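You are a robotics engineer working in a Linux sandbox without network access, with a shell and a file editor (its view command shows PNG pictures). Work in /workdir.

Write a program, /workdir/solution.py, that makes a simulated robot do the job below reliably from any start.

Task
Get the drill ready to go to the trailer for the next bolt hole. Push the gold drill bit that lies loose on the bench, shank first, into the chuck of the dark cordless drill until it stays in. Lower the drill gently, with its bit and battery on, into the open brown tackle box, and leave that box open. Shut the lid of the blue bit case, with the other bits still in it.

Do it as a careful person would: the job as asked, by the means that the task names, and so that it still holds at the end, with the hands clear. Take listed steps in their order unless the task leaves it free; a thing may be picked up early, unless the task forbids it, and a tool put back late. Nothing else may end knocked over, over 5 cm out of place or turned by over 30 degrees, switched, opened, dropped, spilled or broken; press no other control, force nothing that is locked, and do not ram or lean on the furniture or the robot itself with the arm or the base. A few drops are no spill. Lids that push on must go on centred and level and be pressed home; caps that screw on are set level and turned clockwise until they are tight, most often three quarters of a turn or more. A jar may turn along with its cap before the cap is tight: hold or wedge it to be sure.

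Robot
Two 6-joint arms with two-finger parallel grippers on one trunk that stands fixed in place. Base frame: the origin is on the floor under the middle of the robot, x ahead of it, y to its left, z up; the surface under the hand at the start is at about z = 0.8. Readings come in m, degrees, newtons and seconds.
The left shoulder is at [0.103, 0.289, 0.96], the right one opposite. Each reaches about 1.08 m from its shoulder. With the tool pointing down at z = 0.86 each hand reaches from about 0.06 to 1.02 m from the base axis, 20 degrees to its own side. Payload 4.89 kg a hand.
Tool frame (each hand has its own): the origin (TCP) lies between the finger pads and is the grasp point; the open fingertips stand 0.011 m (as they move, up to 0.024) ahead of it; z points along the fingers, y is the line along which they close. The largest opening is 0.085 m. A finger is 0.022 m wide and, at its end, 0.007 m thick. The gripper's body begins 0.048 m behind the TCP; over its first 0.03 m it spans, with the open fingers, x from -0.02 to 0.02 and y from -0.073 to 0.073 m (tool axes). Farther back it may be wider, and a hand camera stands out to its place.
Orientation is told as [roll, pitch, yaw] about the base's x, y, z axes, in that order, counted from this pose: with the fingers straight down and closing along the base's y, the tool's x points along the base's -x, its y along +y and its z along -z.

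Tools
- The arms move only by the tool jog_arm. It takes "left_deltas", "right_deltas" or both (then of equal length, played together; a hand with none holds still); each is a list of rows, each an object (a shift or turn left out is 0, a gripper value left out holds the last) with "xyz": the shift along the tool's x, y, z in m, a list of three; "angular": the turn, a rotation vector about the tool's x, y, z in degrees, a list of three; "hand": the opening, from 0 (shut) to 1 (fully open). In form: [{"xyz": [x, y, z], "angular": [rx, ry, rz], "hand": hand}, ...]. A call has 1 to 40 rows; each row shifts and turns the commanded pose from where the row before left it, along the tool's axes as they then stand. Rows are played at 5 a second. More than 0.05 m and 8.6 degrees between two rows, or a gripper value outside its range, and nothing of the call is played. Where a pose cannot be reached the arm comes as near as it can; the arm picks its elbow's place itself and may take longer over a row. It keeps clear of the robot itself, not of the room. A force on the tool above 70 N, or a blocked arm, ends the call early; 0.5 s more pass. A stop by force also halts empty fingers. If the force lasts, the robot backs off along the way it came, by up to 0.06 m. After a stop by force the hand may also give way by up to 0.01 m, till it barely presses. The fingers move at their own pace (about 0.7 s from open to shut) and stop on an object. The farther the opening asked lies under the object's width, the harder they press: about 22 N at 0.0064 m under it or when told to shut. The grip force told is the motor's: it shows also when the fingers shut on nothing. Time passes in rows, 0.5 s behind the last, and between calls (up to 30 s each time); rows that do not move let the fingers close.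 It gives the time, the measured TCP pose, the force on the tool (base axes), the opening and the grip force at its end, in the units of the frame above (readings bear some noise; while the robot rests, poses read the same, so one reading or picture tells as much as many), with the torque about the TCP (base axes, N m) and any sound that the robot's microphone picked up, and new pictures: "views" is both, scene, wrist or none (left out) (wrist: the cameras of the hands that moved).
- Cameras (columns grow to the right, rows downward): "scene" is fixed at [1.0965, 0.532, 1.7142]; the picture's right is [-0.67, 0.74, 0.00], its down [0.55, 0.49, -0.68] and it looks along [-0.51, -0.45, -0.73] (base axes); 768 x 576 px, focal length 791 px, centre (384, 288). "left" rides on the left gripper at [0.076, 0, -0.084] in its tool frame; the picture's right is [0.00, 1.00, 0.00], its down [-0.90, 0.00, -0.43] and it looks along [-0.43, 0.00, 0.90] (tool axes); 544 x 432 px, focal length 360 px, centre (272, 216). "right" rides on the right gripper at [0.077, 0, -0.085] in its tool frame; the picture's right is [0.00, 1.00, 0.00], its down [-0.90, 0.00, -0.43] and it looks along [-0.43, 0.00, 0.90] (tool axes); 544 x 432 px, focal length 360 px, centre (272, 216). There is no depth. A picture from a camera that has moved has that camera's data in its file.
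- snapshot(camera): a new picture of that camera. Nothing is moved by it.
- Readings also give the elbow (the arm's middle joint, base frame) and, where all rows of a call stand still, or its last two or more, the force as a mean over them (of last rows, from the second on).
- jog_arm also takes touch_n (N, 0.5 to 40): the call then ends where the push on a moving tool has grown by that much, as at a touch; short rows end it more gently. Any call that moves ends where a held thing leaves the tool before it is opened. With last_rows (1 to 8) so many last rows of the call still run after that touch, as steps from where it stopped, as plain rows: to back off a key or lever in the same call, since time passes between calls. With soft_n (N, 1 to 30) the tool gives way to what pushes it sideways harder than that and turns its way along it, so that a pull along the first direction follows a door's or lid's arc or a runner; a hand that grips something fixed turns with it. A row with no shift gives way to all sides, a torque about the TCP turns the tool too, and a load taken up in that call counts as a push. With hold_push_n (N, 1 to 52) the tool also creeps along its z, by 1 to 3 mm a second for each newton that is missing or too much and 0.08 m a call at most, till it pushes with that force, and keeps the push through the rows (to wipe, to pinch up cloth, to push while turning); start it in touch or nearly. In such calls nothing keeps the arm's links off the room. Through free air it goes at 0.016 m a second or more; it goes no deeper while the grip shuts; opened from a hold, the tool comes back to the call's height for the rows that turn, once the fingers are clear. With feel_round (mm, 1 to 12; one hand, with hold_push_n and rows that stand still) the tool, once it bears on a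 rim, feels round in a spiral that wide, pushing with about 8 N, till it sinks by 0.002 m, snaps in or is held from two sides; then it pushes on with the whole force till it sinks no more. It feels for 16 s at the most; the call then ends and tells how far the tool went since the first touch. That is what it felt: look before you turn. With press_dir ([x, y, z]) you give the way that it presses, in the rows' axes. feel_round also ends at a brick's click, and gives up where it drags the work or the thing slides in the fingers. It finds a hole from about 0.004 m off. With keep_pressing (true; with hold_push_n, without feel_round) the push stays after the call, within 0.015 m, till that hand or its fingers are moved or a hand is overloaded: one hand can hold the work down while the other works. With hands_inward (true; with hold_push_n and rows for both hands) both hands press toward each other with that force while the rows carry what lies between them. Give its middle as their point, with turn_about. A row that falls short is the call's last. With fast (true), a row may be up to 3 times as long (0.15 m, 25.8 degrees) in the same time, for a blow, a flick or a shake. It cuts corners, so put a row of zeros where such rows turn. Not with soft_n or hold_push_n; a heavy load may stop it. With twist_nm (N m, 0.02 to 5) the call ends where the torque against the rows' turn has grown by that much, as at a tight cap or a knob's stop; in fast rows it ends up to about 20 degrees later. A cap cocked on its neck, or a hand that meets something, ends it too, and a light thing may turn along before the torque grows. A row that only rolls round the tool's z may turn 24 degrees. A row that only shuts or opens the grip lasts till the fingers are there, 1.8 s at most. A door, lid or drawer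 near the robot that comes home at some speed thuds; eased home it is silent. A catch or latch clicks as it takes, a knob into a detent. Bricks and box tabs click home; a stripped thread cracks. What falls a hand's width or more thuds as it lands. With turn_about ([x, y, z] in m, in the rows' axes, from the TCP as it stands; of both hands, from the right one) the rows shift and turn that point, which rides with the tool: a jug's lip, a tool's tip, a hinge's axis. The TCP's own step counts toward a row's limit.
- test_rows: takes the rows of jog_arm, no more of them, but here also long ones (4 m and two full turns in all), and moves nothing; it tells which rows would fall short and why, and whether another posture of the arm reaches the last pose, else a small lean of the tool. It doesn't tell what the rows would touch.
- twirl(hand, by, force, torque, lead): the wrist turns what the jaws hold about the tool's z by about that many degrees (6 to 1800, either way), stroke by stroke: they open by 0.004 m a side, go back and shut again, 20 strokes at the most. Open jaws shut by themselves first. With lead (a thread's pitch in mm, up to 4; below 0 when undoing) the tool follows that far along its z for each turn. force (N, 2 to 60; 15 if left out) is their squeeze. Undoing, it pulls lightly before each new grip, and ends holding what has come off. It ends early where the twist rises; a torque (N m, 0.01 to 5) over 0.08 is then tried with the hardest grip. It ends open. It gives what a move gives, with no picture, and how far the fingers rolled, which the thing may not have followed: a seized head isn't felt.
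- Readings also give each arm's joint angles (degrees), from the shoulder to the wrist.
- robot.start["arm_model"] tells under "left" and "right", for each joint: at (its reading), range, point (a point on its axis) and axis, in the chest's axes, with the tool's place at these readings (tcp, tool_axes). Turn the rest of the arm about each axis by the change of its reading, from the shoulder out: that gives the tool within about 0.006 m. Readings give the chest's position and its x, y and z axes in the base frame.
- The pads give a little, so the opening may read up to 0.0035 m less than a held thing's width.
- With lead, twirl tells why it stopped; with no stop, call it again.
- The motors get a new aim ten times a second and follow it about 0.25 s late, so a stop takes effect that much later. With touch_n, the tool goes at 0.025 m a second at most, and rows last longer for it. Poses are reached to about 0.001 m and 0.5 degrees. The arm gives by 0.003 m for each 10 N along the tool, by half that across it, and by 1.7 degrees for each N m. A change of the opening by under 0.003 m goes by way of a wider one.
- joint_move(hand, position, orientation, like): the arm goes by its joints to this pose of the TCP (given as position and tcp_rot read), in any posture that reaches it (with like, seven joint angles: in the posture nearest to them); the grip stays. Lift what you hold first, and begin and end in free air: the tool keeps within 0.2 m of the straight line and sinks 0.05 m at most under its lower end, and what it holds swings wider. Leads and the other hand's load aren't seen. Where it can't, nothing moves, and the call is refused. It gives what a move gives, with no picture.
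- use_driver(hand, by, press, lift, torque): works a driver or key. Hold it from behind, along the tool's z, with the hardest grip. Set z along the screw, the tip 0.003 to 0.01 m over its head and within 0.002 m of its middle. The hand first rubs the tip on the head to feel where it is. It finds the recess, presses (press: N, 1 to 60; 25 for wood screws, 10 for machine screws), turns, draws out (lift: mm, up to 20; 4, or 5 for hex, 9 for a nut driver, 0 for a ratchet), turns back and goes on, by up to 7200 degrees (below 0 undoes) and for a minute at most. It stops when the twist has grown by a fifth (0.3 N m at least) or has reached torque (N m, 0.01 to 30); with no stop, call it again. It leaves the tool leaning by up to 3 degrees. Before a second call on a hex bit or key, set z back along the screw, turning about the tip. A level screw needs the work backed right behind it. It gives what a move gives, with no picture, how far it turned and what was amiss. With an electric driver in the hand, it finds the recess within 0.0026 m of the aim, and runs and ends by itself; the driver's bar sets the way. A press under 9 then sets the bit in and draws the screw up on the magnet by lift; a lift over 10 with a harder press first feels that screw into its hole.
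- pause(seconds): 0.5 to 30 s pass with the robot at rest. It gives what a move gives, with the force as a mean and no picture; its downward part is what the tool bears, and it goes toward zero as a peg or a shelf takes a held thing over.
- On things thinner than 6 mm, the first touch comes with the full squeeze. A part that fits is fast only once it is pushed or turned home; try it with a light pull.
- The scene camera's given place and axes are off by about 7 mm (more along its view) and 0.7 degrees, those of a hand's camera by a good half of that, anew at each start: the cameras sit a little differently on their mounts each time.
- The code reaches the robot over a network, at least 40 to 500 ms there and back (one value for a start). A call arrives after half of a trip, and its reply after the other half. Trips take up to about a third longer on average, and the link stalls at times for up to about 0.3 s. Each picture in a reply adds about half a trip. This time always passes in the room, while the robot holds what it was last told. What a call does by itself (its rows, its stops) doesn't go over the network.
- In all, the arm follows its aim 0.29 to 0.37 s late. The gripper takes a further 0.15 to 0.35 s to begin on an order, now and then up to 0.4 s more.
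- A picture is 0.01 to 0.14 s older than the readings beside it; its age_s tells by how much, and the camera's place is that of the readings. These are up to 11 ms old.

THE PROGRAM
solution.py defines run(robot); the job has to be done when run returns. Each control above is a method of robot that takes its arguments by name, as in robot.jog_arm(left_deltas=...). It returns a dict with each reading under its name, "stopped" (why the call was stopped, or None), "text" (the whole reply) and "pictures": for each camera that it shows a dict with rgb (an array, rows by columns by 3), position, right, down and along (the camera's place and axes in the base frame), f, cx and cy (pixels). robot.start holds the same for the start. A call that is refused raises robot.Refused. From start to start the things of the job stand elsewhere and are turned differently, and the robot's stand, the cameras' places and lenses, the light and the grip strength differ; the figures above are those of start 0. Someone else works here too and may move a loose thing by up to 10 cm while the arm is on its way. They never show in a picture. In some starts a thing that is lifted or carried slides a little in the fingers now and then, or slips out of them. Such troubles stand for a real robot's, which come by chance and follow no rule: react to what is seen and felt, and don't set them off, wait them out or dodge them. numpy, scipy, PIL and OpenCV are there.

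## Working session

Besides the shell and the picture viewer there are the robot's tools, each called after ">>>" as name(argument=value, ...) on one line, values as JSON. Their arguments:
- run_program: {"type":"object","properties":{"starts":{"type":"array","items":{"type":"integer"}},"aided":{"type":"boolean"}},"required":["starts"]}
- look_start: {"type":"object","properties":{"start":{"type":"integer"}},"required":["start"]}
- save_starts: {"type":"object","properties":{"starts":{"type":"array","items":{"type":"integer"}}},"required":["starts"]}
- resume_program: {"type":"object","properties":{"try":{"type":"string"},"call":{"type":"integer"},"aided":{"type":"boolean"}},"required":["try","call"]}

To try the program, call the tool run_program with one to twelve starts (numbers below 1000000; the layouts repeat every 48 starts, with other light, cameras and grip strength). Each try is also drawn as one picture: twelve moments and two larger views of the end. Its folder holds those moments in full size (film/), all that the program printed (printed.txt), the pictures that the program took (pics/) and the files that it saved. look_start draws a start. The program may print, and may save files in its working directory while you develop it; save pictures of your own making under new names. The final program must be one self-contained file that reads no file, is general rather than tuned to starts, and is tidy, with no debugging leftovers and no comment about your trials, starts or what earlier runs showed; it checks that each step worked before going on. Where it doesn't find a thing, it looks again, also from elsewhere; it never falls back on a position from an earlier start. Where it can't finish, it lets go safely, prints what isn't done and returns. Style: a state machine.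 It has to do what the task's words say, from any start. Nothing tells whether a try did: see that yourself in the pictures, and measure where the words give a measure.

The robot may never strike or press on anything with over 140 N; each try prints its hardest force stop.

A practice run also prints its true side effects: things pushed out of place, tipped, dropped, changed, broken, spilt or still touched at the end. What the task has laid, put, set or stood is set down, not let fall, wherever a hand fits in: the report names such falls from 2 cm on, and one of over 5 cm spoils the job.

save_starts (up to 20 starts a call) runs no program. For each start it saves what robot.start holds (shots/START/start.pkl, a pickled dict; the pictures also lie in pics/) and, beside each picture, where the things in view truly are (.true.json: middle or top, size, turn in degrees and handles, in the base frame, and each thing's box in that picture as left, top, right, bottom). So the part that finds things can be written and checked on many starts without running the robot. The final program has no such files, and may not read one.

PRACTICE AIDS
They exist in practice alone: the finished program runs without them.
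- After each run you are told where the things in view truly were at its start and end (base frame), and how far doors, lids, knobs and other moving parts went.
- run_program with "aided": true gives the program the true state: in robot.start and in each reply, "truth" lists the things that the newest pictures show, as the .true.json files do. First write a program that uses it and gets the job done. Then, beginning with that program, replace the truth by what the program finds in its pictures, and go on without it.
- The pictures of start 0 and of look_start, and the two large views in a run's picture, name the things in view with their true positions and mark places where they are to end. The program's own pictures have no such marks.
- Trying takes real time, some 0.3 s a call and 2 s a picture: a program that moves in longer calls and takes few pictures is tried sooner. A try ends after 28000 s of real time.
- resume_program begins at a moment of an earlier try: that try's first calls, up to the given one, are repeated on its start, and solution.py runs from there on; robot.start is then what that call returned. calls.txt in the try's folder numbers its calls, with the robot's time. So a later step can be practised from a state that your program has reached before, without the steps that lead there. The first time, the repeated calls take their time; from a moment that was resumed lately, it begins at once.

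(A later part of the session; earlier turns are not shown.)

```bash
cd /workdir && cat src/g_*.py
```

```text
# ======================================================================================
# Finding things: a coarse search by colour among voxels, then a fit of outlines to edges.
# ======================================================================================

WORK_CORNER, WORK_SIZE = np.array([0.10, -0.60]), np.array([1.15, 1.25])
WORKING_END = ((0.25, -0.45), (0.40, 0.45))
PLACE_STEPS = np.array([0.001, 0.001, 0.3, 0.5])


@dataclass(frozen=True)
class Thing:
    """A thing on the bench. `place` is (x, y, yaw), and for the case also its lid's angle;
    `rest` tells which way the drill lies; `support` is the share of its outline that was seen."""

    kind: str
    place: tuple
    rest: int = 0
    support: float = 0.0

    @property
    def frame(self):
        return placed(self.place[:3]) @ RESTS.get(self.kind, [np.eye(4)])[self.rest]

    @property
    def hulls(self):
        own = case_hulls(self.place[3]) if self.kind == "case" else HULLS[self.kind]
        frame = self.frame
        return [apply(frame, hull) for hull in own]

    @property
    def blocks(self):
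        return moved(case_blocks(self.place[3]) if self.kind == "case" else BLOCKS[self.kind], self.frame)


RESTS = {"drill": DRILL_RESTS, "bit": [BIT_REST]}
HULLS = {"wood": BOARD_HULLS, "box": BOX_HULLS, "drill": DRILL_HULLS, "bit": [BIT_HULL]}
BLOCKS = {"wood": BENCH_BLOCKS, "box": BOX_BLOCKS, "drill": DRILL_BLOCKS + [DRILL_HANDLE], "bit": [BIT_BLOCK]}
FORMS = {"wood": [Thing("wood", (0, 0, 0))], "box": [Thing("box", (0, 0, 0))],
         "case": [Thing("case", (0, 0, 0, angle)) for angle in (112, 60, 0)],
         "drill": [Thing("drill", (0, 0, 0), rest) for rest in range(len(DRILL_RESTS))]}


def depth_in(hulls, points):
    """About how far points lie inside the union of hulls; below zero outside."""
    planes = [ConvexHull(hull).equations for hull in hulls]
    return np.max([-(points @ p[:, :3].T + p[:, 3]).max(axis=-1) for p in planes], axis=0)


def evidence(view, kind):
    """For each pixel, how much its colour speaks for and against a thing. Other things, which
    may stand in front of it, count for little."""
    shares, shown = view.shares, 1 - view.hidden
    bare = shares["floor"] + shares["bench"]
    return shares[kind] * shown, (bare + 0.3 * (1 - bare - shares[kind])) * shown


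def candidates(kind, views, wood, cell=0.01):
    """The places, best first, where a thing's shape is best filled with its colour in all views;
    once the bench is known, only those on its working end."""
    size = tuple(np.round(WORK_SIZE / cell).astype(int).tolist())
    top = max(hull[:, 2].max() for hull in FORMS[kind][0].hulls)
    levels = BENCH_Z + 0.01 + (top - BENCH_Z) * np.array([0, 0.1, 0.22, 0.36, 0.55, 0.8])
    volume = np.zeros((len(levels), 2) + size[::-1], np.float32)
    for view in views:
        images = [cv2.GaussianBlur(image * (view.descent > 0.1), (0, 0), 2) for image in evidence(view, kind)]
        for layer, z in zip(volume, levels):
            if view.frame[2, 3] > z + 0.03:
                layer += view.from_above(images, (*WORK_CORNER, z), cell, size)[0]
    volume = (volume[:, 0] + 0.03) / (volume[:, 0] + 2 * volume[:, 1] + 0.3)
    if wood is not None:
        cells = np.pad(WORK_CORNER + cell * np.indices(size).T, ((0, 0), (0, 0), (0, 1)))
        volume *= np.all(np.abs(apply(inverse(wood.frame), cells)[..., :2] - WORKING_END[0]) < WORKING_END[1], axis=-1)
    found = []
    for form in FORMS[kind]:
        reach = int(min(0.5, max(np.linalg.norm(hull[:, :2], axis=1).max() for hull in form.hulls)) / cell) + 5
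        x, y = np.meshgrid(*[cell * np.arange(-reach, reach + 1)] * 2)
        depth = np.array([depth_in(form.hulls, np.dstack([x, y, np.full_like(x, z)])) for z in levels])
        within = np.hypot(x, y) < cell * reach
        inside, around = within & (depth > -0.005), within & (depth < -0.012) & (depth > -0.04)
        kernels = (inside / inside.sum() - around / around.sum()).astype(np.float32)
        for yaw in np.arange(-180, 180, 7.5) if wood else np.arange(-90, 90, 3.0):
            spin = cv2.getRotationMatrix2D((reach, reach), -yaw, 1)
            scores = sum(cv2.filter2D(layer, -1, cv2.warpAffine(kernel, spin, x.shape), borderType=cv2.BORDER_CONSTANT)
                         for layer, kernel in zip(volume, kernels) if kernel.any())
            _, score, _, at = cv2.minMaxLoc(scores)
            found.append((score, replace(form, place=(*WORK_CORNER + cell * np.array(at), yaw, *form.place[3:]))))
    distinct = []
    for _, thing in sorted(found, key=lambda pair: -pair[0]):
        if not any(thing.rest == other.rest and thing.place[3:] == other.place[3:]
                   and np.all(np.less(gap(thing.frame, other.frame), (0.08, 25))) for other in distinct):
            distinct.append(thing)
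    return distinct


def outline(view, hulls, others, spacing=5):
    """Even points on the visible outline of hulls: for each, the two corners that it lies between
    (numbered through all hulls), its share of the way, and its outward normal in the picture."""
    points = np.vstack(hulls)
    pixels, ahead = view.project(points), apply(inverse(view.frame), points)[:, 2] > 0.03
    ends, shares, first = [np.zeros((0, 2), int)], [np.zeros(0)], 0
    for hull in hulls:
        own = first + np.nonzero(ahead[first:first + len(hull)])[0]
        ring = own[cv2.convexHull(pixels[own].astype(np.float32), returnPoints=False)[:, 0]] if len(own) > 2 else []
        for a, b in zip(ring, np.roll(ring, -1)):
            count = min(200, int(np.linalg.norm(pixels[a] - pixels[b]) / spacing + 0.6))
            ends.append(np.tile((a, b), (count, 1)))
            shares.append((np.arange(count) + 0.5) / max(count, 1))
        first += len(hull)
    ends, shares = np.vstack(ends), np.concatenate(shares)[:, None]
    spots = points[ends[:, 0]] * (1 - shares) + points[ends[:, 1]] * shares
    at = view.project(spots)
    normals = unit(pixels[ends[:, 1]] - pixels[ends[:, 0]])[:, ::-1] * (1, -1)
    keep = view.shows(at, 5) & (sample(view.mask(hulls), at + 2.5 * normals) == 0)
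    keep &= sample(cv2.dilate(view.hidden, np.ones((7, 7), np.uint8)), at) == 0
    keep[keep] = ~blocked(view.frame[:3, 3], spots[keep], others)
    return ends[keep], shares[keep], at[keep], normals[keep]


def blocked(eye, points, hulls):
    """Whether a hull stands between the eye and each point."""
    out = np.zeros(len(points), bool)
    for hull in hulls:
        planes = ConvexHull(hull).equations
        height, rate = planes[:, :3] @ eye + planes[:, 3], (points - eye) @ planes[:, :3].T + 1e-12
        enters = np.where(rate < 0, -height / rate, 0).max(axis=1, initial=0)
        out |= enters < np.where(rate > 0, -height / rate, 0.98).min(axis=1, initial=0.98)
    return out


def edges(view, share, pixels, normals, reach):
    """Along each normal, how far off a sharp edge with more of a surface inside than outside lies,
    and how plain it is, from 0 to 1."""
    steps = np.arange(-reach - 3, reach + 3.1, 0.5)
    spots = pixels[:, None] + steps[:, None] * normals[:, None]
    tint = np.stack([sample(view.tint[..., k], spots) for k in range(3)], axis=-1) * (1, 3, 3)
    sharp = np.linalg.norm(tint[:, 7:-5] - tint[:, 5:-7], axis=-1)
    own = sample(share, spots)
    drop = (own[:, :-12] + own[:, 2:-10] - own[:, 10:-2] - own[:, 12:]) / 2
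    strength = sharp * np.maximum(drop + 0.1 * own[:, :-12], 0)
    nearness = 1 - 0.5 * (steps[6:-6] / reach) ** 2
    return peak_of(strength * nearness, steps[6:-6]), np.minimum(strength.max(axis=1) / 0.03, 1)


def fit_outline(hulls_of, values, views, share_of, others=(), reaches=(14, 8, 4, 3), firmness=0.02):
    """Moves hulls, which `hulls_of` gives for values of about a millimetre's effect each, until
    their outline lies on the edges in the views. Gives the values and the share that lies on edges."""
    values, first = np.array(values, float), np.array(values, float)
    for reach in reaches:
        marks = []
        for view in views:
            ends, shares, pixels, normals = outline(view, hulls_of(values), others)
            off, plain = edges(view, share_of(view), pixels, normals, reach)
            marks.append((view, ends, shares, pixels + off[:, None] * normals, normals, plain))

        def offsets(trial):
            points = np.vstack(hulls_of(trial))
            return np.concatenate([np.sum((view.project(points[ends[:, 0]] * (1 - shares) + points[ends[:, 1]] * shares)
                                           - found) * normals, axis=1) for view, ends, shares, found, normals, _ in marks])

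        off, plain = offsets(values), np.concatenate([mark[-1] for mark in marks])
        if len(off) < 12:
            return values, 0.0
        slopes = np.column_stack([offsets(values + step) - off for step in np.eye(len(values))])
        change = np.zeros(len(values))
        for scale in np.linspace(reach, 0.25 * reach, 6):
            weighed = slopes.T * plain / (1 + ((off + slopes @ change) / scale) ** 2) ** 2
            change = -np.linalg.solve(weighed @ slopes + firmness * np.eye(len(values)),
                                      weighed @ off + firmness * (values - first))
        values = values + change
    return values, float(np.mean(plain * (np.abs(off + slopes @ change) < 2)))


def refined(thing, views, others, **options):
    steps = PLACE_STEPS[:len(thing.place)]
    values, support = fit_outline(lambda v: replace(thing, place=tuple(v * steps)).hulls, thing.place / steps,
                                  views, lambda view: view.shares[thing.kind], others, **options)
    return replace(thing, place=tuple(values * steps), support=support)


def find(kind, views, wood=None, others=(), hints=()):
    """The place of a thing whose outline best holds its colour and lies on edges in the views."""
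    balances = [cv2.resize(np.subtract(*evidence(view, kind)), None, fx=0.25, fy=0.25, interpolation=cv2.INTER_AREA)
                for view in views]

    def filling(thing):
        hulls = thing.hulls
        return sum(balance[view.mask(hulls, 4) > 0].sum() for view, balance in zip(views, balances))

    def best_filled(thing):
        best = (filling(thing), thing)
        for step in ((0.04, 0.04, 12), (0.02, 0.02, 6), (0.01, 0.01, 3)):
            moves = np.vstack([np.diag(step), -np.diag(step)])
            moves[:, :2] = moves[:, :2] @ placed(thing.place[:3])[:2, :2].T
            for _ in range(12):
                near = [replace(thing, place=(*(best[1].place[:3] + move), *thing.place[3:])) for move in moves]
                better = max([best] + [(filling(other), other) for other in near], key=lambda pair: pair[0])
                if better is best:
                    break
                best = better
        return best[1]

    rough = candidates(kind, views, wood)[:4]
    if kind in ("box", "wood"):
        rough = [best_filled(thing) for thing in rough]
    if kind == "box":
        x, y, yaw = max(rough, key=filling).place
        rough += [best_filled(Thing(kind, (x, y, yaw + quarter))) for quarter in (90, 180, 270)]
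    options = [refined(thing, views, others) for thing in sorted(rough, key=filling)[-4:]] + list(hints)
    return max(options, key=lambda thing: thing.support * max(filling(thing), 1))


def bare_bench(view, wood, hulls):
    """The pixels that show the bench top itself."""
    covered = cv2.dilate(view.mask(hulls + wood.hulls) | view.hidden, np.ones((7, 7), np.uint8))
    return view.mask([apply(wood.frame, BENCH_TOP)]) & (1 - covered)


def find_bit(views, wood, others, cell=0.002):
    """The place on the bench that looks most like a golden bar, and how much it stands out."""
    size = tuple(np.round(WORK_SIZE / cell).astype(int).tolist())
    total, weight = np.zeros((2,) + size[::-1], np.float32)
    for view in views:
        bare = (bare_bench(view, wood, others) * view.descent ** 3).astype(np.float32)
        (golden, valid), _ = view.from_above([view.shares["bit"], bare], (*WORK_CORNER, BENCH_Z + BIT_RADIUS), cell, size)
        around = cv2.GaussianBlur(golden * valid, (0, 0), 6) / (cv2.GaussianBlur(valid, (0, 0), 6) + 1e-6)
        valid /= (view.frame[2, 3] - BENCH_Z) ** 2
        total += (golden - around) * valid
        weight += valid
    golden = total / (weight + 0.05)
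    x, y = np.meshgrid(*[cell * np.arange(-46, 47)] * 2)
    found = []
    for yaw in range(0, 180, 4):
        along, across = np.abs(apply(turn(EZ, -yaw), np.dstack([x, y, 0 * x]))).transpose(2, 0, 1)[:2]
        bar = np.clip((BIT_RADIUS - across) / cell + 0.5, 0, 1)
        inside, beyond = bar * (along < BIT_LENGTH / 2), bar * (along > BIT_LENGTH / 2 + 0.004) * (along < 0.09)
        beside = (along < BIT_LENGTH / 2) * (across > 0.007) * (across < 0.013)
        kernel = inside / inside.sum() - 0.6 * beside / beside.sum() - 0.4 * beyond / beyond.sum()
        _, score, _, at = cv2.minMaxLoc(cv2.filter2D(golden, -1, kernel.astype(np.float32)))
        found.append((score, (*WORK_CORNER + cell * np.array(at), yaw)))
    score, place = max(found)
    return Thing("bit", place), score


def fluting(view, bit, start, end):
    """How much the brightness changes along a stretch of the bit: much on its flutes, little on its shank."""
    axis = apply(bit, np.linspace(start, end, 40)[:, None] * EZ)
    across = unit(np.cross(bit[:3, 2], axis[0] - view.frame[:3, 3]))
    pixels = view.project(axis + np.linspace(-0.6, 0.6, 5)[:, None, None] * BIT_RADIUS * across)
    seen = np.log(sample(grey(view.rgb, 0.5), pixels))
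    return np.abs(seen[:, 4:] - seen[:, :-4]).mean()


def shank_first(bit, views, others):
    """The bit, turned end for end if its flutes are seen where its shank should be."""
    lead = 0.0
    for sign, stretch in ((1, (0.078, 0.110)), (-1, (0.006, 0.038))):
        spots = apply(bit.frame, np.outer(np.linspace(*stretch, 5), EZ))
        seen = [fluting(view, bit.frame, *stretch) for view in views if in_sight(view, spots, others).all()]
        lead += sign * (np.mean(seen) if seen else 0.1)
    return bit if lead >= 0 else replace(bit, place=tuple(np.add(bit.place, (0, 0, 180))))


def in_sight(view, points, others):
    pixels = view.project(points)
    return view.shows(pixels) & (sample(view.hidden, pixels) == 0) & ~blocked(view.frame[:3, 3], points, others)


def goldenness(bit, views, others):
    """How golden the views are along a bit at a pose; NaN if it is in none of them."""
    spots = apply(bit, np.outer(np.linspace(0.03, BIT_LENGTH - 0.005, 30), EZ))
    seen = np.concatenate([sample(view.shares["bit"], view.project(spots[in_sight(view, spots, others)])) for view in views])
    return seen.mean() if len(seen) > 5 else np.nan


def refined_in_air(frame, hulls, pivot, views, kind, others=(), turning=0.5, **options):
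    """Fits a thing that may be shifted any way and turned about a point of its own, `turning`
    degrees counting like a millimetre. Gives its pose and the share of its outline that was seen."""
    def frame_of(values):
        return frame @ pose(pivot) @ nudge(values * np.repeat((0.001, turning), 3)) @ pose(-np.asarray(pivot))

    values, support = fit_outline(lambda v: [apply(frame_of(v), hull) for hull in hulls], np.zeros(6), views,
                                  lambda view: view.shares[kind], others, **options)
    return frame_of(values), support
```

```bash
cd /workdir && cat src/h_*.py
```

```text
# ======================================================================================
# Grasps and places: the ways to do each step, and which of them has the most room.
# ======================================================================================

BIT_OPENING, HANDLE_OPENING, HANDLE_WIDTH = 0.026, 0.062, 0.044
STAND_OFF = 0.025
MOVE_COST = 9.0
HANDLE_MIDDLE = np.array([0, -0.109, -0.114])


def other_hand(hand):
    return HANDS[hand == "left"]


def hand_over(hand, x, y, z, yaw, pitch):
    """A tool pose for the left hand, or its mirror image for the right hand."""
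    side = -INWARD[hand]
    return pose((x, side * y, z)) @ turn(EZ, side * yaw) @ turn(EY, -pitch) @ pose(rotation=TOOL_DOWN)


PARKED = {hand: hand_over(hand, 0.30, 0.44, 1.38, -42, 18) for hand in HANDS}


def raised(poses, heights, way=EZ):
    """Poses shifted by each of several distances, along a new last axis."""
    return pose(np.multiply.outer(heights, way)) @ poses[..., None, :, :]


def shortage(room):
    """The cost of having little room."""
    return np.where(room < 0, np.inf, 6 * np.maximum(1 - room / 0.008, 0) + 2 * np.maximum(1 - room / 0.025, 0))


def least(options):
    """The cheapest of (cost, result) pairs; the result is None if none has a finite cost."""
    return min([(np.inf, None), *options], key=lambda pair: pair[0])


def cheapest(costs, check, tries=12):
    """Puts options, cheapest first, to a check that gives a further cost and a result.
    Gives the least total cost and its result."""
    best = (np.inf, None)
    for flat in np.argsort(costs, axis=None)[:tries]:
        index = np.unravel_index(flat, costs.shape)
        if costs[index] < best[0] - 3.5:
            more, result = check(*index)
            best = least([best, (costs[index] + more, result)])
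    return best


def bit_grasps(bit):
    """Tool poses that pinch the lying bit, and a cost for each."""
    grasps, costs = [], []
    for (side, far), (tilt, askew), (along, off) in itertools.product(
            ((1, 0), (-1, 5)), ((0, 0), (8, 0.5), (-8, 1)), ((0.056, 0), (0.046, 0.5), (0.068, 1), (0.082, 4))):
        height = BENCH_Z + 0.001 + PAD_HALF_WIDTH * np.sin(np.radians(abs(tilt)))
        spot = apply(bit, along * EZ) * (1, 1, 0) + height * EZ
        grasps.append(aimed(spot, -EZ, -side * bit[:3, 2]) @ turn(EY, side * tilt) @ pose(-fingertip(0.009) * EZ))
        costs.append(far + askew + off)
    return np.array(grasps), np.array(costs)


@dataclass(frozen=True)
class Grip:
    """A hold on the drill's handle: the tool's pose and the way by which it leaves, in the drill's frame."""

    tool: np.ndarray
    way: np.ndarray
    reach: float


def handle_grip(roll, lean, facing, short, veer, reach):
    around = pose(HANDLE_MIDDLE) @ turn(EY, roll)
    tool = around @ turn(EX, -lean) @ aimed((0, 0, 0), -EZ, -facing * EY) @ pose(-short * EZ)
    return Grip(tool, (around @ turn(EX, -veer))[:3, 2], reach)


FRONT_GRIP = handle_grip(0, 14.5, 1, 0.016, 3, 0.13)
GRIPS = [FRONT_GRIP] + [handle_grip(roll, lean, facing, 0.008, lean, 0.08)
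                        for roll in (-90, 90) for facing in (-1, 1) for lean in (8, 18)]


@dataclass(frozen=True)
class Hold:
    """How a hand gets to the drill and takes it from a place, or leaves it there: the tool's tracks
    away from that place, empty and loaded."""

    hand: str
    grip: Grip
    drill: Thing
    empty: np.ndarray
    loaded: np.ndarray


def box_places(box, roll, pitch):
    """Places of the drill on its back in the box, by yaw and shift; its poses as it touches down there
    with a tilt from which it rights itself; and the gaps that it leaves to the walls."""
    points = np.vstack(DRILL_HULLS + [spindle((BIT_LENGTH - CHUCK_DEPTH, BIT_RADIUS))])
    lying = DRILL_RESTS[ON_BACK]
    pivot = apply(lying, HANDLE_MIDDLE) * (1, 1, 0) + BENCH_Z * EZ
    tilted = turn(EY, roll, pivot) @ turn(EX, pitch, pivot) @ lying
    tilted = pose((BOX_FLOOR - apply(tilted, points)[:, 2].min()) * EZ) @ tilted
    yaws = np.arange(0, 360, 8)
    spread = apply(turn(EZ, yaws), np.vstack([apply(lying, points), apply(tilted, points)]))[..., :2]
    low, high = spread.min(axis=1)[:, None], spread.max(axis=1)[:, None]
    shifts = np.array(list(itertools.product(np.arange(-5, 6) * 0.011, np.arange(-2, 3) * 0.012)))
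    gaps = ((BOX_X - BOX_WALL, BOX_Y - BOX_WALL) - (high - low) / 2 - np.abs(shifts)).min(axis=2)
    spots = (shifts - (low + high) / 2) @ box.frame[:2, :2].T + box.frame[:2, 3]
    places = np.dstack([spots, np.broadcast_to(box.place[2] + yaws[:, None], gaps.shape)])
    return places, placed(places) @ tilted, gaps


def lid_tracks(case):
    """Tracks of the shut fingers that come down behind the case's lid and push it shut, and a cost for each."""
    tip, tracks, costs = fingertip(0), [], []
    arc = [apply(case_lid(angle), (0.115, 0, 0.005)) - PAD_HALF_WIDTH * EX
           for angle in np.linspace(min(case.place[3], 85), 0, 13)]
    behind = apply(case_lid(case.place[3]), (0.16, 0, 0.035))[0] - PAD_HALF_WIDTH
    start = np.array([min(behind, arc[0][0]), 0, arc[0][2]]) + 0.015 * EZ * (case.place[3] < 85)
    spots = np.array([start + 0.08 * EZ, start + 0.04 * EZ, start, *arc])
    for (aside, off), (lean, askew), facing in itertools.product(
            ((0, 0), (0.045, 0.5), (-0.045, 0.5)), ((0, 0), (20, 1), (-20, 1)), (1, -1)):
        tools = aimed(spots + (0, aside, 0.003 * abs(lean) / 20), turn(EX, lean)[:3, :3] @ -EZ, facing * EX)
        tracks.append(case.frame @ tools @ pose(-tip * EZ))
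        costs.append(off + askew)
    return np.array(tracks), np.array(costs)


@dataclass(frozen=True)
class Scene:
    """The things as last seen. `bit` is None while no loose bit is seen on the bench;
    `fitted` tells whether it sits in the chuck."""

    wood: Thing
    box: Thing
    case: Thing
    drill: Thing
    bit: Thing = None
    fitted: bool = False

    def drill_blocks(self, drill):
        return drill.blocks + moved([BIT_BLOCK] * self.fitted, drill.frame @ SEATED)

    def drill_spheres(self, frame=np.eye(4)):
        return carried(np.vstack([DRILL_SPHERES] + [carried(BIT_SPHERES, SEATED)] * self.fitted), frame)

    def space(self, hand, opening, other=None, skip=(), extra=(), low=False, touched=(), load=()):
        """The room for one arm, with the other one parked or at a given pose. With `low`, the fingers
        and the load may meet the bench top."""
        partner = other_hand(hand)
        top, *blocks = self.wood.blocks + self.box.blocks + list(extra)
        blocks += arm_blocks(partner, PARKED[partner] if other is None else other)
        blocks += [] if "case" in skip else self.case.blocks
        blocks += [] if "drill" in skip else self.drill_blocks(self.drill)
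        return Space(hand, blocks + [top] * (not low), opening, load, [top] * low + list(touched))

    def best_insertion(self, hand, held):
        """The cost and the tool pose that holds the bit's end in the chuck's mouth."""
        tools = self.drill.frame @ turn(EZ, np.arange(0, 360, 10)) @ inverse(held)
        track = raised(tools, [-CHUCK_DEPTH - 0.004, 0, STAND_OFF + 0.02], self.drill.frame[:3, 2])
        track = np.concatenate([track, track[:, :1] @ pose(-0.045 * EZ)], axis=1)
        costs = shortage(self.space(hand, BIT_OPENING).room_at(track).min(axis=1))
        return costs.min(), tools[costs.argmin()]

    def best_bit_grasp(self):
        """The cost, and the hand and its track up from the lying bit, such that it can be put into the chuck."""
        if self.bit is None:
            return np.inf, None
        grasps, own = bit_grasps(self.bit.frame)
        spaces = [self.space(hand, BIT_OPENING, low=True) for hand in HANDS]

        def check(h, k):
            cost, _ = self.best_insertion(HANDS[h], inverse(grasps[k]) @ self.bit.frame)
            track, room = spaces[h].escape(grasps[k] @ pose(-0.02 * EZ), EZ, 0.06 * np.isfinite(cost))
            return cost + shortage(room) / 2, (HANDS[h], np.array([grasps[k], *track]))

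        return cheapest(own + np.array([shortage(space.room_at(grasps)) for space in spaces]), check, tries=30)

    def handling_costs(self, hand, grip, frames):
        """Rough costs of holding the drill at poses."""
        tip = self.drill_spheres(inverse(grip.tool))[-2:] if self.fitted else ()
        return shortage(self.space(hand, HANDLE_OPENING, skip=["drill"], low=True, load=tip).room_at(frames @ grip.tool))

    def hold(self, hand, grip, drill, frame=None):
        """The cost and the tracks of taking or leaving the drill; `frame` is its pose in the hand there."""
        tool, inside = (drill.frame if frame is None else frame) @ grip.tool, self.in_box(drill.frame)
        slim = grown(self.drill_blocks(drill), -0.009 if frame is None else -0.014)
        empty, room = self.space(hand, HANDLE_OPENING, skip=["drill"], extra=slim, low=True).escape(
            tool, drill.frame[:3, :3] @ grip.way, grip.reach + 0.07 * inside)
        load = self.drill_spheres(inverse(grip.tool)) - (0, 0, 0, 0.014 * (drill is self.drill))
        loaded, more = self.space(hand, HANDLE_WIDTH, skip=["drill"], low=True, load=load).escape(
            tool, EZ, 0.21 if inside else 0.06)
        return shortage(min(room, more)), Hold(hand, grip, drill, empty, loaded)

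    def in_box(self, frames):
        """Whether the drill is in the box at poses."""
        return np.all(np.abs(apply(inverse(self.box.frame) @ frames, HANDLE_MIDDLE)[..., :2]) < (BOX_X, BOX_Y), axis=-1)

    def best_stowing(self, hand, grip=FRONT_GRIP):
        """The cost and the hold of leaving the drill in the box."""
        costs, options = [], []
        for roll, pitch in itertools.product((0, 7, -7, 13, -13, 18, -18), (0, 4, -4, 8, -8)):
            places, frames, gaps = box_places(self.box, roll, pitch)
            cost = np.where(gaps > 0.008, (roll / 6) ** 2 + (pitch / 3) ** 2 + np.maximum(0.024 - gaps, 0) * 300, np.inf)
            tried = cost < min(costs, default=np.inf) + 6
            cost[tried] += self.handling_costs(hand, grip, frames[tried])
            cost[~tried] = np.inf
            for yaw, shift in enumerate(cost.argmin(axis=1)):
                costs.append(cost[yaw, shift])
                options.append((Thing("drill", tuple(places[yaw, shift])), frames[yaw, shift]))
        return cheapest(np.array(costs), lambda k: self.hold(hand, grip, *options[k]))

    def bench_places(self, rest):
        """Free places for the drill on the near part of the bench, and a cost for each."""
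        grid = list(itertools.product(np.arange(0.05, 0.42, 0.045), np.arange(-0.52, -0.05, 0.045), range(0, 360, 20)))
        frames = self.wood.frame @ placed(grid) @ pose(-apply(DRILL_RESTS[rest], HANDLE_MIDDLE) * (1, 1, 0))
        own = self.drill_spheres()
        spheres = apply(frames @ DRILL_RESTS[rest], own[:, :3])
        along = apply(inverse(self.wood.frame), spheres[:, spheres[0, :, 2] < BENCH_Z + 0.05])[..., 0]
        others = self.wood.blocks[1:] + self.case.blocks + self.box.blocks
        others += [] if self.bit is None else grown(self.bit.blocks, 0.01)
        room = sphere_gaps(spheres, own[:, 3], others).min(axis=1) - 0.01
        free = (room > 0) & (along.min(axis=1) > 0.025) & (along.max(axis=1) < 0.45) & ~self.in_box(frames @ DRILL_RESTS[rest])
        yaws = np.degrees(np.arctan2(frames[:, 1, 0], frames[:, 0, 0]))
        drills = [Thing("drill", tuple(place), rest) for place in np.column_stack([frames[:, :2, 3], yaws])[free]]
        return drills, 3 * np.maximum(1 - room[free] / 0.05, 0)

    def takes(self):
        """For each hand and grip with which the drill can be taken where it lies, the cost and the hold."""
        takes = [self.hold(hand, grip, self.drill) for hand in HANDS for grip in GRIPS]
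        return [(cost, hold) for cost, hold in takes if np.isfinite(cost)]

    def best_restaging(self, takes, stowing):
        """The cost of moving the drill on the bench and doing the rest from there, and the two holds of
        that move. A drill that lies on its side is first stood upright, from where it can be laid on its back."""
        rest = ON_BACK if self.drill.rest in (ON_BACK, UPRIGHT) else UPRIGHT
        takes = [(cost, take) for cost, take in takes if rest == UPRIGHT or take.grip is FRONT_GRIP]
        drills, crowded = self.bench_places(rest)
        if not drills or not takes:
            return np.inf, None
        frames = np.array([drill.frame for drill in drills])
        later = replace(self, fitted=self.fitted or rest == ON_BACK)
        onward = np.array([later.handling_costs(hand, FRONT_GRIP, frames) + (stowing[hand][0] if rest == ON_BACK else 0)
                           for hand in HANDS])
        usable = np.isfinite(onward).any(axis=0)
        costs = np.full((len(takes), len(drills)), np.inf)
        for row, (cost, take) in zip(costs, takes):
            row[usable] = MOVE_COST + cost + self.handling_costs(take.hand, take.grip, frames[usable])

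        def check(k, place):
            take, drill = takes[k][1], drills[place]
            cost, leave = self.hold(take.hand, take.grip, drill)
            if np.isfinite(cost):
                cost += later.hold(HANDS[onward[:, place].argmin()], FRONT_GRIP, drill)[0] / 2
            if np.isfinite(cost) and rest == ON_BACK and self.bit is not None:
                cost += replace(self, drill=drill).best_bit_grasp()[0]
            return cost, (take, leave)

        return cheapest(costs + crowded + onward.min(axis=0), check)

    def best_move(self):
        """The two holds of the drill's next move, or None if the bit should be fitted first or nothing can be done."""
        fitted = replace(self, fitted=True)
        stowing = {hand: fitted.best_stowing(hand) for hand in HANDS}
        best = (np.inf, None)
        if self.drill.rest == ON_BACK:
            best = least([(cost + stowing[take.hand][0], (take, stowing[take.hand][1])) for cost, take in fitted.takes()])
            if not self.fitted:
                best = (best[0] + self.best_bit_grasp()[0], None)
        if best[0] > MOVE_COST + least(stowing.values())[0] + 6:
            best = least([best, self.best_restaging(self.takes(), stowing)])
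        return best[1]
```

```bash
cd /workdir && cat src/i_*.py
```

```text
# ======================================================================================
# Looking and getting about: keeps the scene up to date and moves the arms through it.
# ======================================================================================

UNEXPLORED = [block((0.3, -0.7, 0.6), (1.5, 0.7, 1.0)), block((0.45, -0.55, 0.6), (1.5, 0.12, 1.31))]
SAFE_HEIGHT = 1.36
# Places to look from, as (x, y, z, yaw, pitch) of the left hand; each further round takes the next ones.
LOOKOUTS = [[(0.58, 0.40, 1.36, -80, 0), (0.48, 0.06, 1.36, 10, 0)],
            [(0.34, 0.14, 1.36, -20, -8), (0.78, 0.34, 1.38, -120, 0)],
            [(0.42, 0.28, 1.42, -60, -15), (0.66, 0.12, 1.42, -60, -20)]]
LEAST_SUPPORT, LEAST_BIT_SCORE = 0.4, 0.3


@dataclass(frozen=True)
class Load:
    """What a hand holds, and that thing's pose in the tool frame."""

    hand: str
    kind: str
    pose: np.ndarray


def shift_between(one, other):
    """How far the farthest corner of a thing lies from its counterpart."""
    return np.linalg.norm(np.vstack(one.hulls) - np.vstack(other.hulls), axis=1).max()


class Lookout(Driver):
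    def __init__(self, robot):
        super().__init__(robot)
        self.cameras = {hand: Camera() for hand in HANDS}
        self.calibration = Calibration(self.cameras.values())
        self.scene, self.load = None, None

    def holds(self, kind):
        return self.load is not None and self.load.kind == kind

    def free_hands(self):
        return [hand for hand in HANDS if self.load is None or self.load.hand != hand]

    def load_frame(self):
        return self.tool(self.load.hand) @ self.load.pose

    def space(self, hand, **options):
        partner = other_hand(hand)
        if self.scene is None:
            return Space(hand, UNEXPLORED + arm_blocks(partner, self.tool(partner)), self.opening(hand))
        if self.load is not None:
            drill = self.holds("drill")
            if self.load.hand == hand:
                options["load"] = self.scene.drill_spheres(self.load.pose) if drill else carried(BIT_SPHERES, self.load.pose)
            else:
                options["extra"] = moved(BLOCKS[self.load.kind], self.load_frame()) + moved(
                    [BIT_BLOCK] * self.scene.fitted, self.load_frame() @ SEATED)
            options["skip"] = ["drill"] * drill
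        return self.scene.space(hand, self.opening(hand), self.tool(partner), **options)

    def travel(self, hand, goal):
        """Moves a hand to a pose through free air; tells whether there is a way."""
        if np.all(np.less(gap(self.tool(hand), goal), (0.002, 1))):
            return True
        path = self.space(hand).path(self.tool(hand), goal)
        if path is not None:
            pace = 1.0 if hand in self.free_hands() else 0.6
            self.lead(hand, path, step=0.04 * pace, angle=7.5 * pace)
        return path is not None

    def go(self, hand, goal):
        if not self.travel(hand, goal):
            raise Setback(f"no way for the {hand} hand")

    def park(self, *hands):
        for hand in [hand for hand in hands if not self.travel(hand, PARKED[hand])]:
            self.go(hand, PARKED[hand])

    def look(self, hand):
        partner = other_hand(hand)
        self.reading = self.robot.pause(seconds=0.5)
        picture = self.robot.snapshot(camera=hand)["pictures"][hand]
        view = View(self.cameras[hand], picture, self.opening(hand),
                    arm_hulls(partner, self.tool(partner), self.opening(partner)))
        self.drift[hand] = view.tool @ inverse(self.tool_as_read(hand))
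        return view

    def look_round(self, hands, places):
        """Views from where the hands park and from further places high over the bench."""
        views = []
        self.park(*hands)
        for hand in hands:
            views.append(self.look(hand))
            for place in places:
                if self.travel(hand, hand_over(hand, *place)):
                    views.append(self.look(hand))
            self.park(hand)
        return views

    def look_along(self, hand, target, way):
        """A close and unhindered view of a point, taken as nearly as can be along a line; None if there is none."""
        distance, bearing, tilt = np.array(list(itertools.product((0.26, 0.36, 0.5), range(0, 360, 15), (5, 20, 35, 50, 65)))).T
        cameras = pose(target) @ turn(EZ, bearing) @ turn(EY, -tilt) @ aimed((0, 0, 0), -EZ, EY) @ pose(-np.outer(distance, EZ))
        tools, eyes = cameras @ inverse(CAMERA_MOUNT), cameras[:, :3, 3]
        partner = other_hand(hand)
        arm = arm_hulls(partner, self.tool(partner), self.opening(partner))
        walls = [corners(solid) for solid in self.scene.box.blocks + self.scene.case.blocks[1:]]
        costs = 10 * distance + 10 * (1 - np.abs(cameras[:, :3, 2] @ unit(way)))
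        costs += shortage(self.space(hand).room_at(tools) - 0.02)
        for aside in 0.02 * np.vstack([np.eye(3), -np.eye(3)]):
            costs += 3 * blocked(target + aside, eyes, arm + walls) + blocked(target + aside, 2 * target - eyes, arm)
        for k in np.argsort(costs)[:6]:
            if np.isfinite(costs[k]) and self.travel(hand, tools[k]):
                return self.look(hand)
        return None

    def hulls_but(self, kind):
        """The hulls of what may hide a thing."""
        scene = self.scene
        things = [thing for thing in (scene.wood, scene.case) if thing.kind != kind]
        hulls = [hull for thing in things for hull in thing.hulls]
        hulls += [] if kind == "box" else [corners(solid) for solid in scene.box.blocks]
        frame = self.load_frame() if self.holds("drill") else scene.drill.frame
        return hulls + ([] if kind == "drill" else [apply(frame, hull) for hull in DRILL_HULLS])

    def loose_kinds(self):
        """The things that stand on the bench and may be moved by someone else."""
        kinds = ["box", "case"] + ["drill"] * (not self.scene.in_box(self.scene.drill.frame))
        return [kind for kind in kinds + ["bit"] * (not self.scene.fitted) if not self.holds(kind)]

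    def note(self, thing):
        self.scene = replace(self.scene, **{thing.kind: thing})

    def explore(self):
        """Calibrates the cameras and finds the large things for the first time."""
        views = self.look_round(HANDS, LOOKOUTS[0])
        for camera in self.cameras.values():
            own = [view for view in views if view.camera is camera]
            camera.cast = colour_cast(own)
            for view in own[:2]:
                self.calibration.add_fingers(view)
        self.calibration.solve()
        things = [find("wood", views)]
        for kind in ("box", "case", "drill"):
            things.append(find(kind, views, things[0], [hull for thing in things for hull in thing.hulls]))
        self.scene = Scene(**{thing.kind: thing for thing in things})
        for view in views:
            self.calibration.add_bench(view, bare_bench(view, self.scene.wood, self.hulls_but("wood") + self.scene.box.hulls))
        self.calibration.solve()
        self.note(refined(self.scene.wood, views, self.hulls_but("wood")))
        return views

    def locate(self, kind, views):
        """Notes where a thing is in the views, and tells whether it was plainly seen."""
        others = self.hulls_but(kind)
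        if kind == "bit":
            bit, score = find_bit(views, self.scene.wood, others + self.scene.box.hulls)
            bit = shank_first(refined(bit, views, others, reaches=(5, 3, 3)), views, others)
            self.scene = replace(self.scene, bit=bit if score > LEAST_BIT_SCORE else None)
            return self.scene.bit is not None
        thing = refined(getattr(self.scene, kind), views, others)
        if thing.support < 0.7:
            thing = find(kind, views, self.scene.wood, others, [thing])
        if thing.support > LEAST_SUPPORT:
            self.note(thing)
        return thing.support > LEAST_SUPPORT

    def locate_all(self, hands, views=()):
        """Looks from more and more places until all loose things are seen; gives the kinds that are not."""
        views, missing = list(views), self.loose_kinds()
        for places in LOOKOUTS:
            if not views or places is not LOOKOUTS[0]:
                views += self.look_round(hands, places)
            missing = [kind for kind in missing if not self.locate(kind, views)]
            if not missing:
                break
        return missing

    def in_place(self, kind, views):
        """Whether the views agree with where a thing is taken to be, or cannot tell."""
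        thing = getattr(self.scene, kind)
        if thing is None:
            return True
        others = self.hulls_but(kind)
        if sum(len(outline(view, thing.hulls, others)[0]) for view in views) < 20:
            return True
        seen = refined(thing, views, others, reaches=(6, 4, 3))
        return seen.support > LEAST_SUPPORT and shift_between(thing, seen) < 0.012

    def check_scene(self, idle, views=()):
        """Has the idle hand make sure that nothing has been moved; gives the views taken for it."""
        views = [*views, self.look(idle)]
        doubtful = [kind for kind in self.loose_kinds() if not self.in_place(kind, views)]
        if doubtful:
            before = self.scene
            self.locate_all([idle], views + self.look_round([idle], LOOKOUTS[0]))
            for kind in doubtful:
                now = getattr(self.scene, kind)
                if now is None or shift_between(getattr(before, kind), now) > 0.012:
                    raise Setback(f"the {kind} is no longer where it was")
        return views
```

```bash
cd /workdir && cat src/j_*.py
```

```text
# ======================================================================================
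# The job as a state machine: each state is a method that returns the next one.
# ======================================================================================

MOST_SETBACKS, MOST_STEPS = 14, 90
SHUT_ANGLE = 4.0


class Job(Lookout):
    def __init__(self, robot):
        super().__init__(robot)
        self.setbacks, self.way_out = 0, {hand: [] for hand in HANDS}
        self.take = self.leave = self.bit_plan = None
        self.stowed = self.shut = False

    def run(self):
        state = self.get_ready
        for _ in range(MOST_STEPS):
            try:
                state = state()
            except (Setback, self.robot.Refused) as trouble:
                print(f"Setback: {trouble}")
                self.setbacks += 1
                state = self.recover if self.setbacks < MOST_SETBACKS else None
            if state is None:
                break
        self.finish()

    # ---- Getting the picture and deciding ----

    def get_ready(self):
        for hand in HANDS:
            self.lead(hand, [pose((SAFE_HEIGHT - self.tool(hand)[2, 3]) * EZ) @ self.tool(hand)], 1.0)
            self.grip(hand, FULL_OPENING)
        return self.survey

    def survey(self):
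        missing = self.locate_all(self.free_hands(), self.explore() if self.scene is None else ())
        if set(missing) - {"bit"}:
            raise Setback("not found: " + ", ".join(missing))
        return self.decide

    def decide(self):
        if self.load is not None:
            return self.carry_drill if self.holds("drill") else self.present_bit
        self.park(*HANDS)
        if self.stowed:
            return None if self.shut else self.shut_case
        move = self.scene.best_move()
        if move is not None:
            self.take, self.leave = move
            return self.take_drill
        self.bit_plan = self.scene.best_bit_grasp()[1] if self.scene.drill.rest == ON_BACK else None
        if self.bit_plan is None:
            raise Setback("no way to go on was found")
        return self.pick_bit

    def recover(self):
        if self.load is not None and self.opening(self.load.hand) < 0.004:
            self.load = None
        for hand in HANDS:
            self.back_out(hand)
        return self.survey

    def enter(self, hand, track):
        """Goes down a track that leads away from a tight place, and keeps it as the way out."""
        self.way_out[hand] = track
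        self.glide(hand, track[::-1])

    def back_out(self, hand):
        track, self.way_out[hand] = self.way_out[hand], []
        if len(track):
            nearest = np.argmin([gap(self.tool(hand), step)[0] for step in track])
            self.glide(hand, track[min(nearest + 1, len(track) - 1):], touch_n=8)

    # ---- The bit ----

    def pick_bit(self):
        hand, track = self.bit_plan
        planned = self.scene.bit
        self.grip(hand, BIT_OPENING)
        self.go(hand, track[-1])
        view = self.look(hand)
        self.check_scene(other_hand(hand), [view])
        for lowest in (1, 0):
            bit = refined(self.scene.bit, [view], self.hulls_but("bit"), reaches=(14, 8, 4, 3))
            self.note(shank_first(bit, [view], self.hulls_but("bit")))
            if bit.support < LEAST_SUPPORT or shift_between(self.scene.bit, planned) > 0.015:
                raise Setback("the bit does not lie as it was taken to")
            way = self.scene.bit.frame @ inverse(planned.frame) @ track
            self.way_out[hand] = way
            self.glide(hand, way[:0:-1] if lowest else way[1::-1])
            self.settle(hand, way[lowest])
            view = self.look(hand) if lowest else None
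        held = inverse(self.tool(hand)) @ self.scene.bit.frame
        self.grip(hand, 0)
        if not 0.005 < self.opening(hand) < 0.013:
            self.grip(hand, BIT_OPENING)
            raise Setback("the fingers missed the bit")
        self.load = Load(hand, "bit", pose(-held[1, 3] * EY) @ held)
        self.back_out(hand)
        return self.present_bit

    def present_bit(self):
        """Brings the bit's shank in front of the chuck."""
        hand, axis = self.load.hand, self.scene.drill.frame[:3, 2]
        self.park(other_hand(hand))
        cost, tool = self.scene.best_insertion(hand, self.load.pose)
        if not np.isfinite(cost):
            raise Setback("the chuck is out of reach")
        self.go(hand, pose((STAND_OFF + 0.02) * axis) @ tool)
        self.check_scene(other_hand(hand), [self.look(hand)])
        self.enter(hand, raised(tool, [STAND_OFF, STAND_OFF + 0.02], axis))
        return self.insert_bit

    def line_up(self, height):
        """Looks from two sides and sets the bit on the chuck's axis at a height over its mouth.
        Gives the chuck's pose and how far the bit's end was off that axis."""
        hand = self.load.hand
        views = [self.look(hand), self.look(other_hand(hand))]
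        bit, support = refined_in_air(self.load_frame(), [BIT_HULL], 0.03 * EZ, views, "bit", reaches=(24, 12, 6, 3, 3))
        chuck, more = refined_in_air(self.scene.drill.frame, DRILL_HULLS[:3], -0.02 * EZ, views, "drill",
                                     [apply(bit, BIT_HULL)], turning=0.02, reaches=(14, 8, 4, 3, 3))
        if min(support, more) < LEAST_SUPPORT:
            raise Setback("the bit and the chuck are not plainly seen")
        self.load = replace(self.load, pose=inverse(self.tool(hand)) @ bit)
        self.settle(hand, aimed(apply(chuck, height * EZ), chuck[:3, 2], bit[:3, 0]) @ inverse(self.load.pose), 0.0004)
        return chuck, np.linalg.norm(apply(inverse(chuck), bit[:3, 3])[:2])

    def insert_bit(self):
        hand, drill = self.load.hand, self.scene.drill.frame
        self.look_along(other_hand(hand), drill[:3, 3], self.tool(hand)[:3, 1])
        self.line_up(0.012)
        for _ in range(5):
            chuck, off = self.line_up(0.006)
            if off < 0.0008:
                break
        axis, start = chuck[:3, 2], self.tool(hand)
        self.way_out[hand] = raised(start, np.arange(-0.03, 0.04, 0.01), axis)
        self.follow(hand, [pose(-(CHUCK_DEPTH + 0.012) * axis) @ start], step=0.002, touch_n=3)
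        if apply(inverse(chuck), self.load_frame()[:3, 3])[2] > -0.6 * CHUCK_DEPTH:
            raise Setback("the bit missed the chuck's mouth")
        return self.press_bit

    def press_bit(self):
        """Pushes the bit home and tries it with a light pull."""
        hand, axis = self.load.hand, self.scene.drill.frame[:3, 2]
        for _ in range(25):
            push = self.inch(hand, -0.0012 * axis) @ axis
            if "snap" in self.reading["text"] or push > 22:
                break
        deepest = self.tool(hand)[:3, 3]
        while self.inch(hand, 0.001 * axis) @ axis > -1.8:
            if (self.tool(hand)[:3, 3] - deepest) @ axis > 0.006:
                raise Setback("the bit does not stay in the chuck")
        self.inch(hand, -0.001 * axis)
        self.grip(hand, BIT_OPENING)
        self.load, self.scene = None, replace(self.scene, bit=None, fitted=True)
        self.way_out[hand] = self.tool(hand) @ pose(np.outer(np.arange(6) * -0.01, EZ))
        self.back_out(hand)
        return self.survey

    # ---- The drill ----

    def take_drill(self):
        hand, grip = self.take.hand, self.take.grip
        self.grip(hand, HANDLE_OPENING)
        self.go(hand, self.take.empty[-1])
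        views = self.check_scene(other_hand(hand), [self.look(hand)])
        self.note(refined(self.scene.drill, views, self.hulls_but("drill"), reaches=(6, 4, 3), firmness=5))
        cost, take = self.scene.hold(hand, grip, self.scene.drill)
        if not np.isfinite(cost):
            take = self.take
        self.enter(hand, take.empty)
        self.settle(hand, take.empty[0])
        self.grip(hand, 0)
        if abs(self.opening(hand) - HANDLE_WIDTH) > 0.006:
            self.grip(hand, HANDLE_OPENING)
            raise Setback("the fingers missed the drill's handle")
        self.load, self.way_out[hand] = Load(hand, "drill", inverse(grip.tool)), []
        self.lead(hand, take.loaded[1:], 0.06, step=0.006, angle=2)
        if self.force(hand)[2] > -8:
            raise Setback("the drill did not come up")
        return self.carry_drill

    def carry_drill(self):
        """Brings the drill over its new place and sees how it hangs in the hand."""
        hand, idle = self.load.hand, other_hand(self.load.hand)
        self.go(hand, self.leave.loaded[-1])
        views = self.check_scene(idle)
        frame = self.load_frame()
        for way in (frame[:3, 0], np.cross(frame[:3, 0], EZ)):
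            views.append(self.look_along(idle, apply(frame, (0, -0.05, -0.06)), way))
        views = [view for view in views if view is not None]
        self.park(idle)
        frame, support = refined_in_air(frame, DRILL_HULLS, HANDLE_MIDDLE, views, "drill", self.hulls_but("drill"))
        if support > LEAST_SUPPORT:
            self.load = replace(self.load, pose=inverse(self.tool(hand)) @ frame)
        return self.set_drill_down

    def set_drill_down(self):
        hand, leave = self.load.hand, self.leave
        self.enter(hand, leave.loaded[1:])
        rest = leave.loaded[0]
        self.follow(hand, [pose(-0.012 * EZ) @ rest], step=0.002, touch_n=5)
        for _ in range(15):
            if self.inch(hand, -0.001 * EZ)[2] > -1.5:
                break
        else:
            raise Setback("nothing took the drill's weight")
        self.grip(hand, *np.linspace(HANDLE_WIDTH + 0.002, HANDLE_OPENING, 5))
        self.load = None
        self.note(leave.drill)
        self.stowed = bool(self.scene.in_box(leave.drill.frame))
        self.way_out[hand] = leave.empty
        self.back_out(hand)
        return self.survey

    # ---- The case ----

    def shut_case(self):
        case = self.scene.case
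        tracks, own = lid_tracks(case)
        costs = np.array([own + shortage(self.scene.space(hand, 0, skip=["case"], touched=case.blocks[:1])
                                         .room_at(tracks).min(axis=1)) for hand in HANDS])
        if not np.isfinite(costs.min()):
            raise Setback("the case's lid is out of reach")
        h, k = np.unravel_index(costs.argmin(), costs.shape)
        hand, track = HANDS[h], tracks[k]
        self.grip(hand, 0)
        self.go(hand, track[0])
        self.check_scene(other_hand(hand), [self.look(hand)])
        self.glide(hand, track[1:-1], touch_n=8)
        self.follow(hand, [pose(-0.004 * EZ) @ track[-1]], step=0.002, touch_n=5)
        height = self.tool(hand)[2, 3] - track[-1][2, 3]
        self.glide(hand, raised(self.tool(hand), [0.04, 0.08]))
        self.grip(hand, FULL_OPENING)
        self.locate_all(HANDS)
        self.shut = height < 0.003 and abs(self.scene.case.place[3]) < SHUT_ANGLE
        if not self.shut:
            raise Setback("the case's lid is not shut")
        return self.decide

    # ---- The end ----

    def finish(self):
        done = {"put the bit into the chuck": self.scene is not None and self.scene.fitted,
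                "lower the drill into the box": self.stowed, "shut the bit case": self.shut}
        undone = [step for step, is_done in done.items() if not is_done]
        print("Not done: " + "; ".join(undone) + "." if undone else "The job is done.")


def run(robot):
    Job(robot).run()
```

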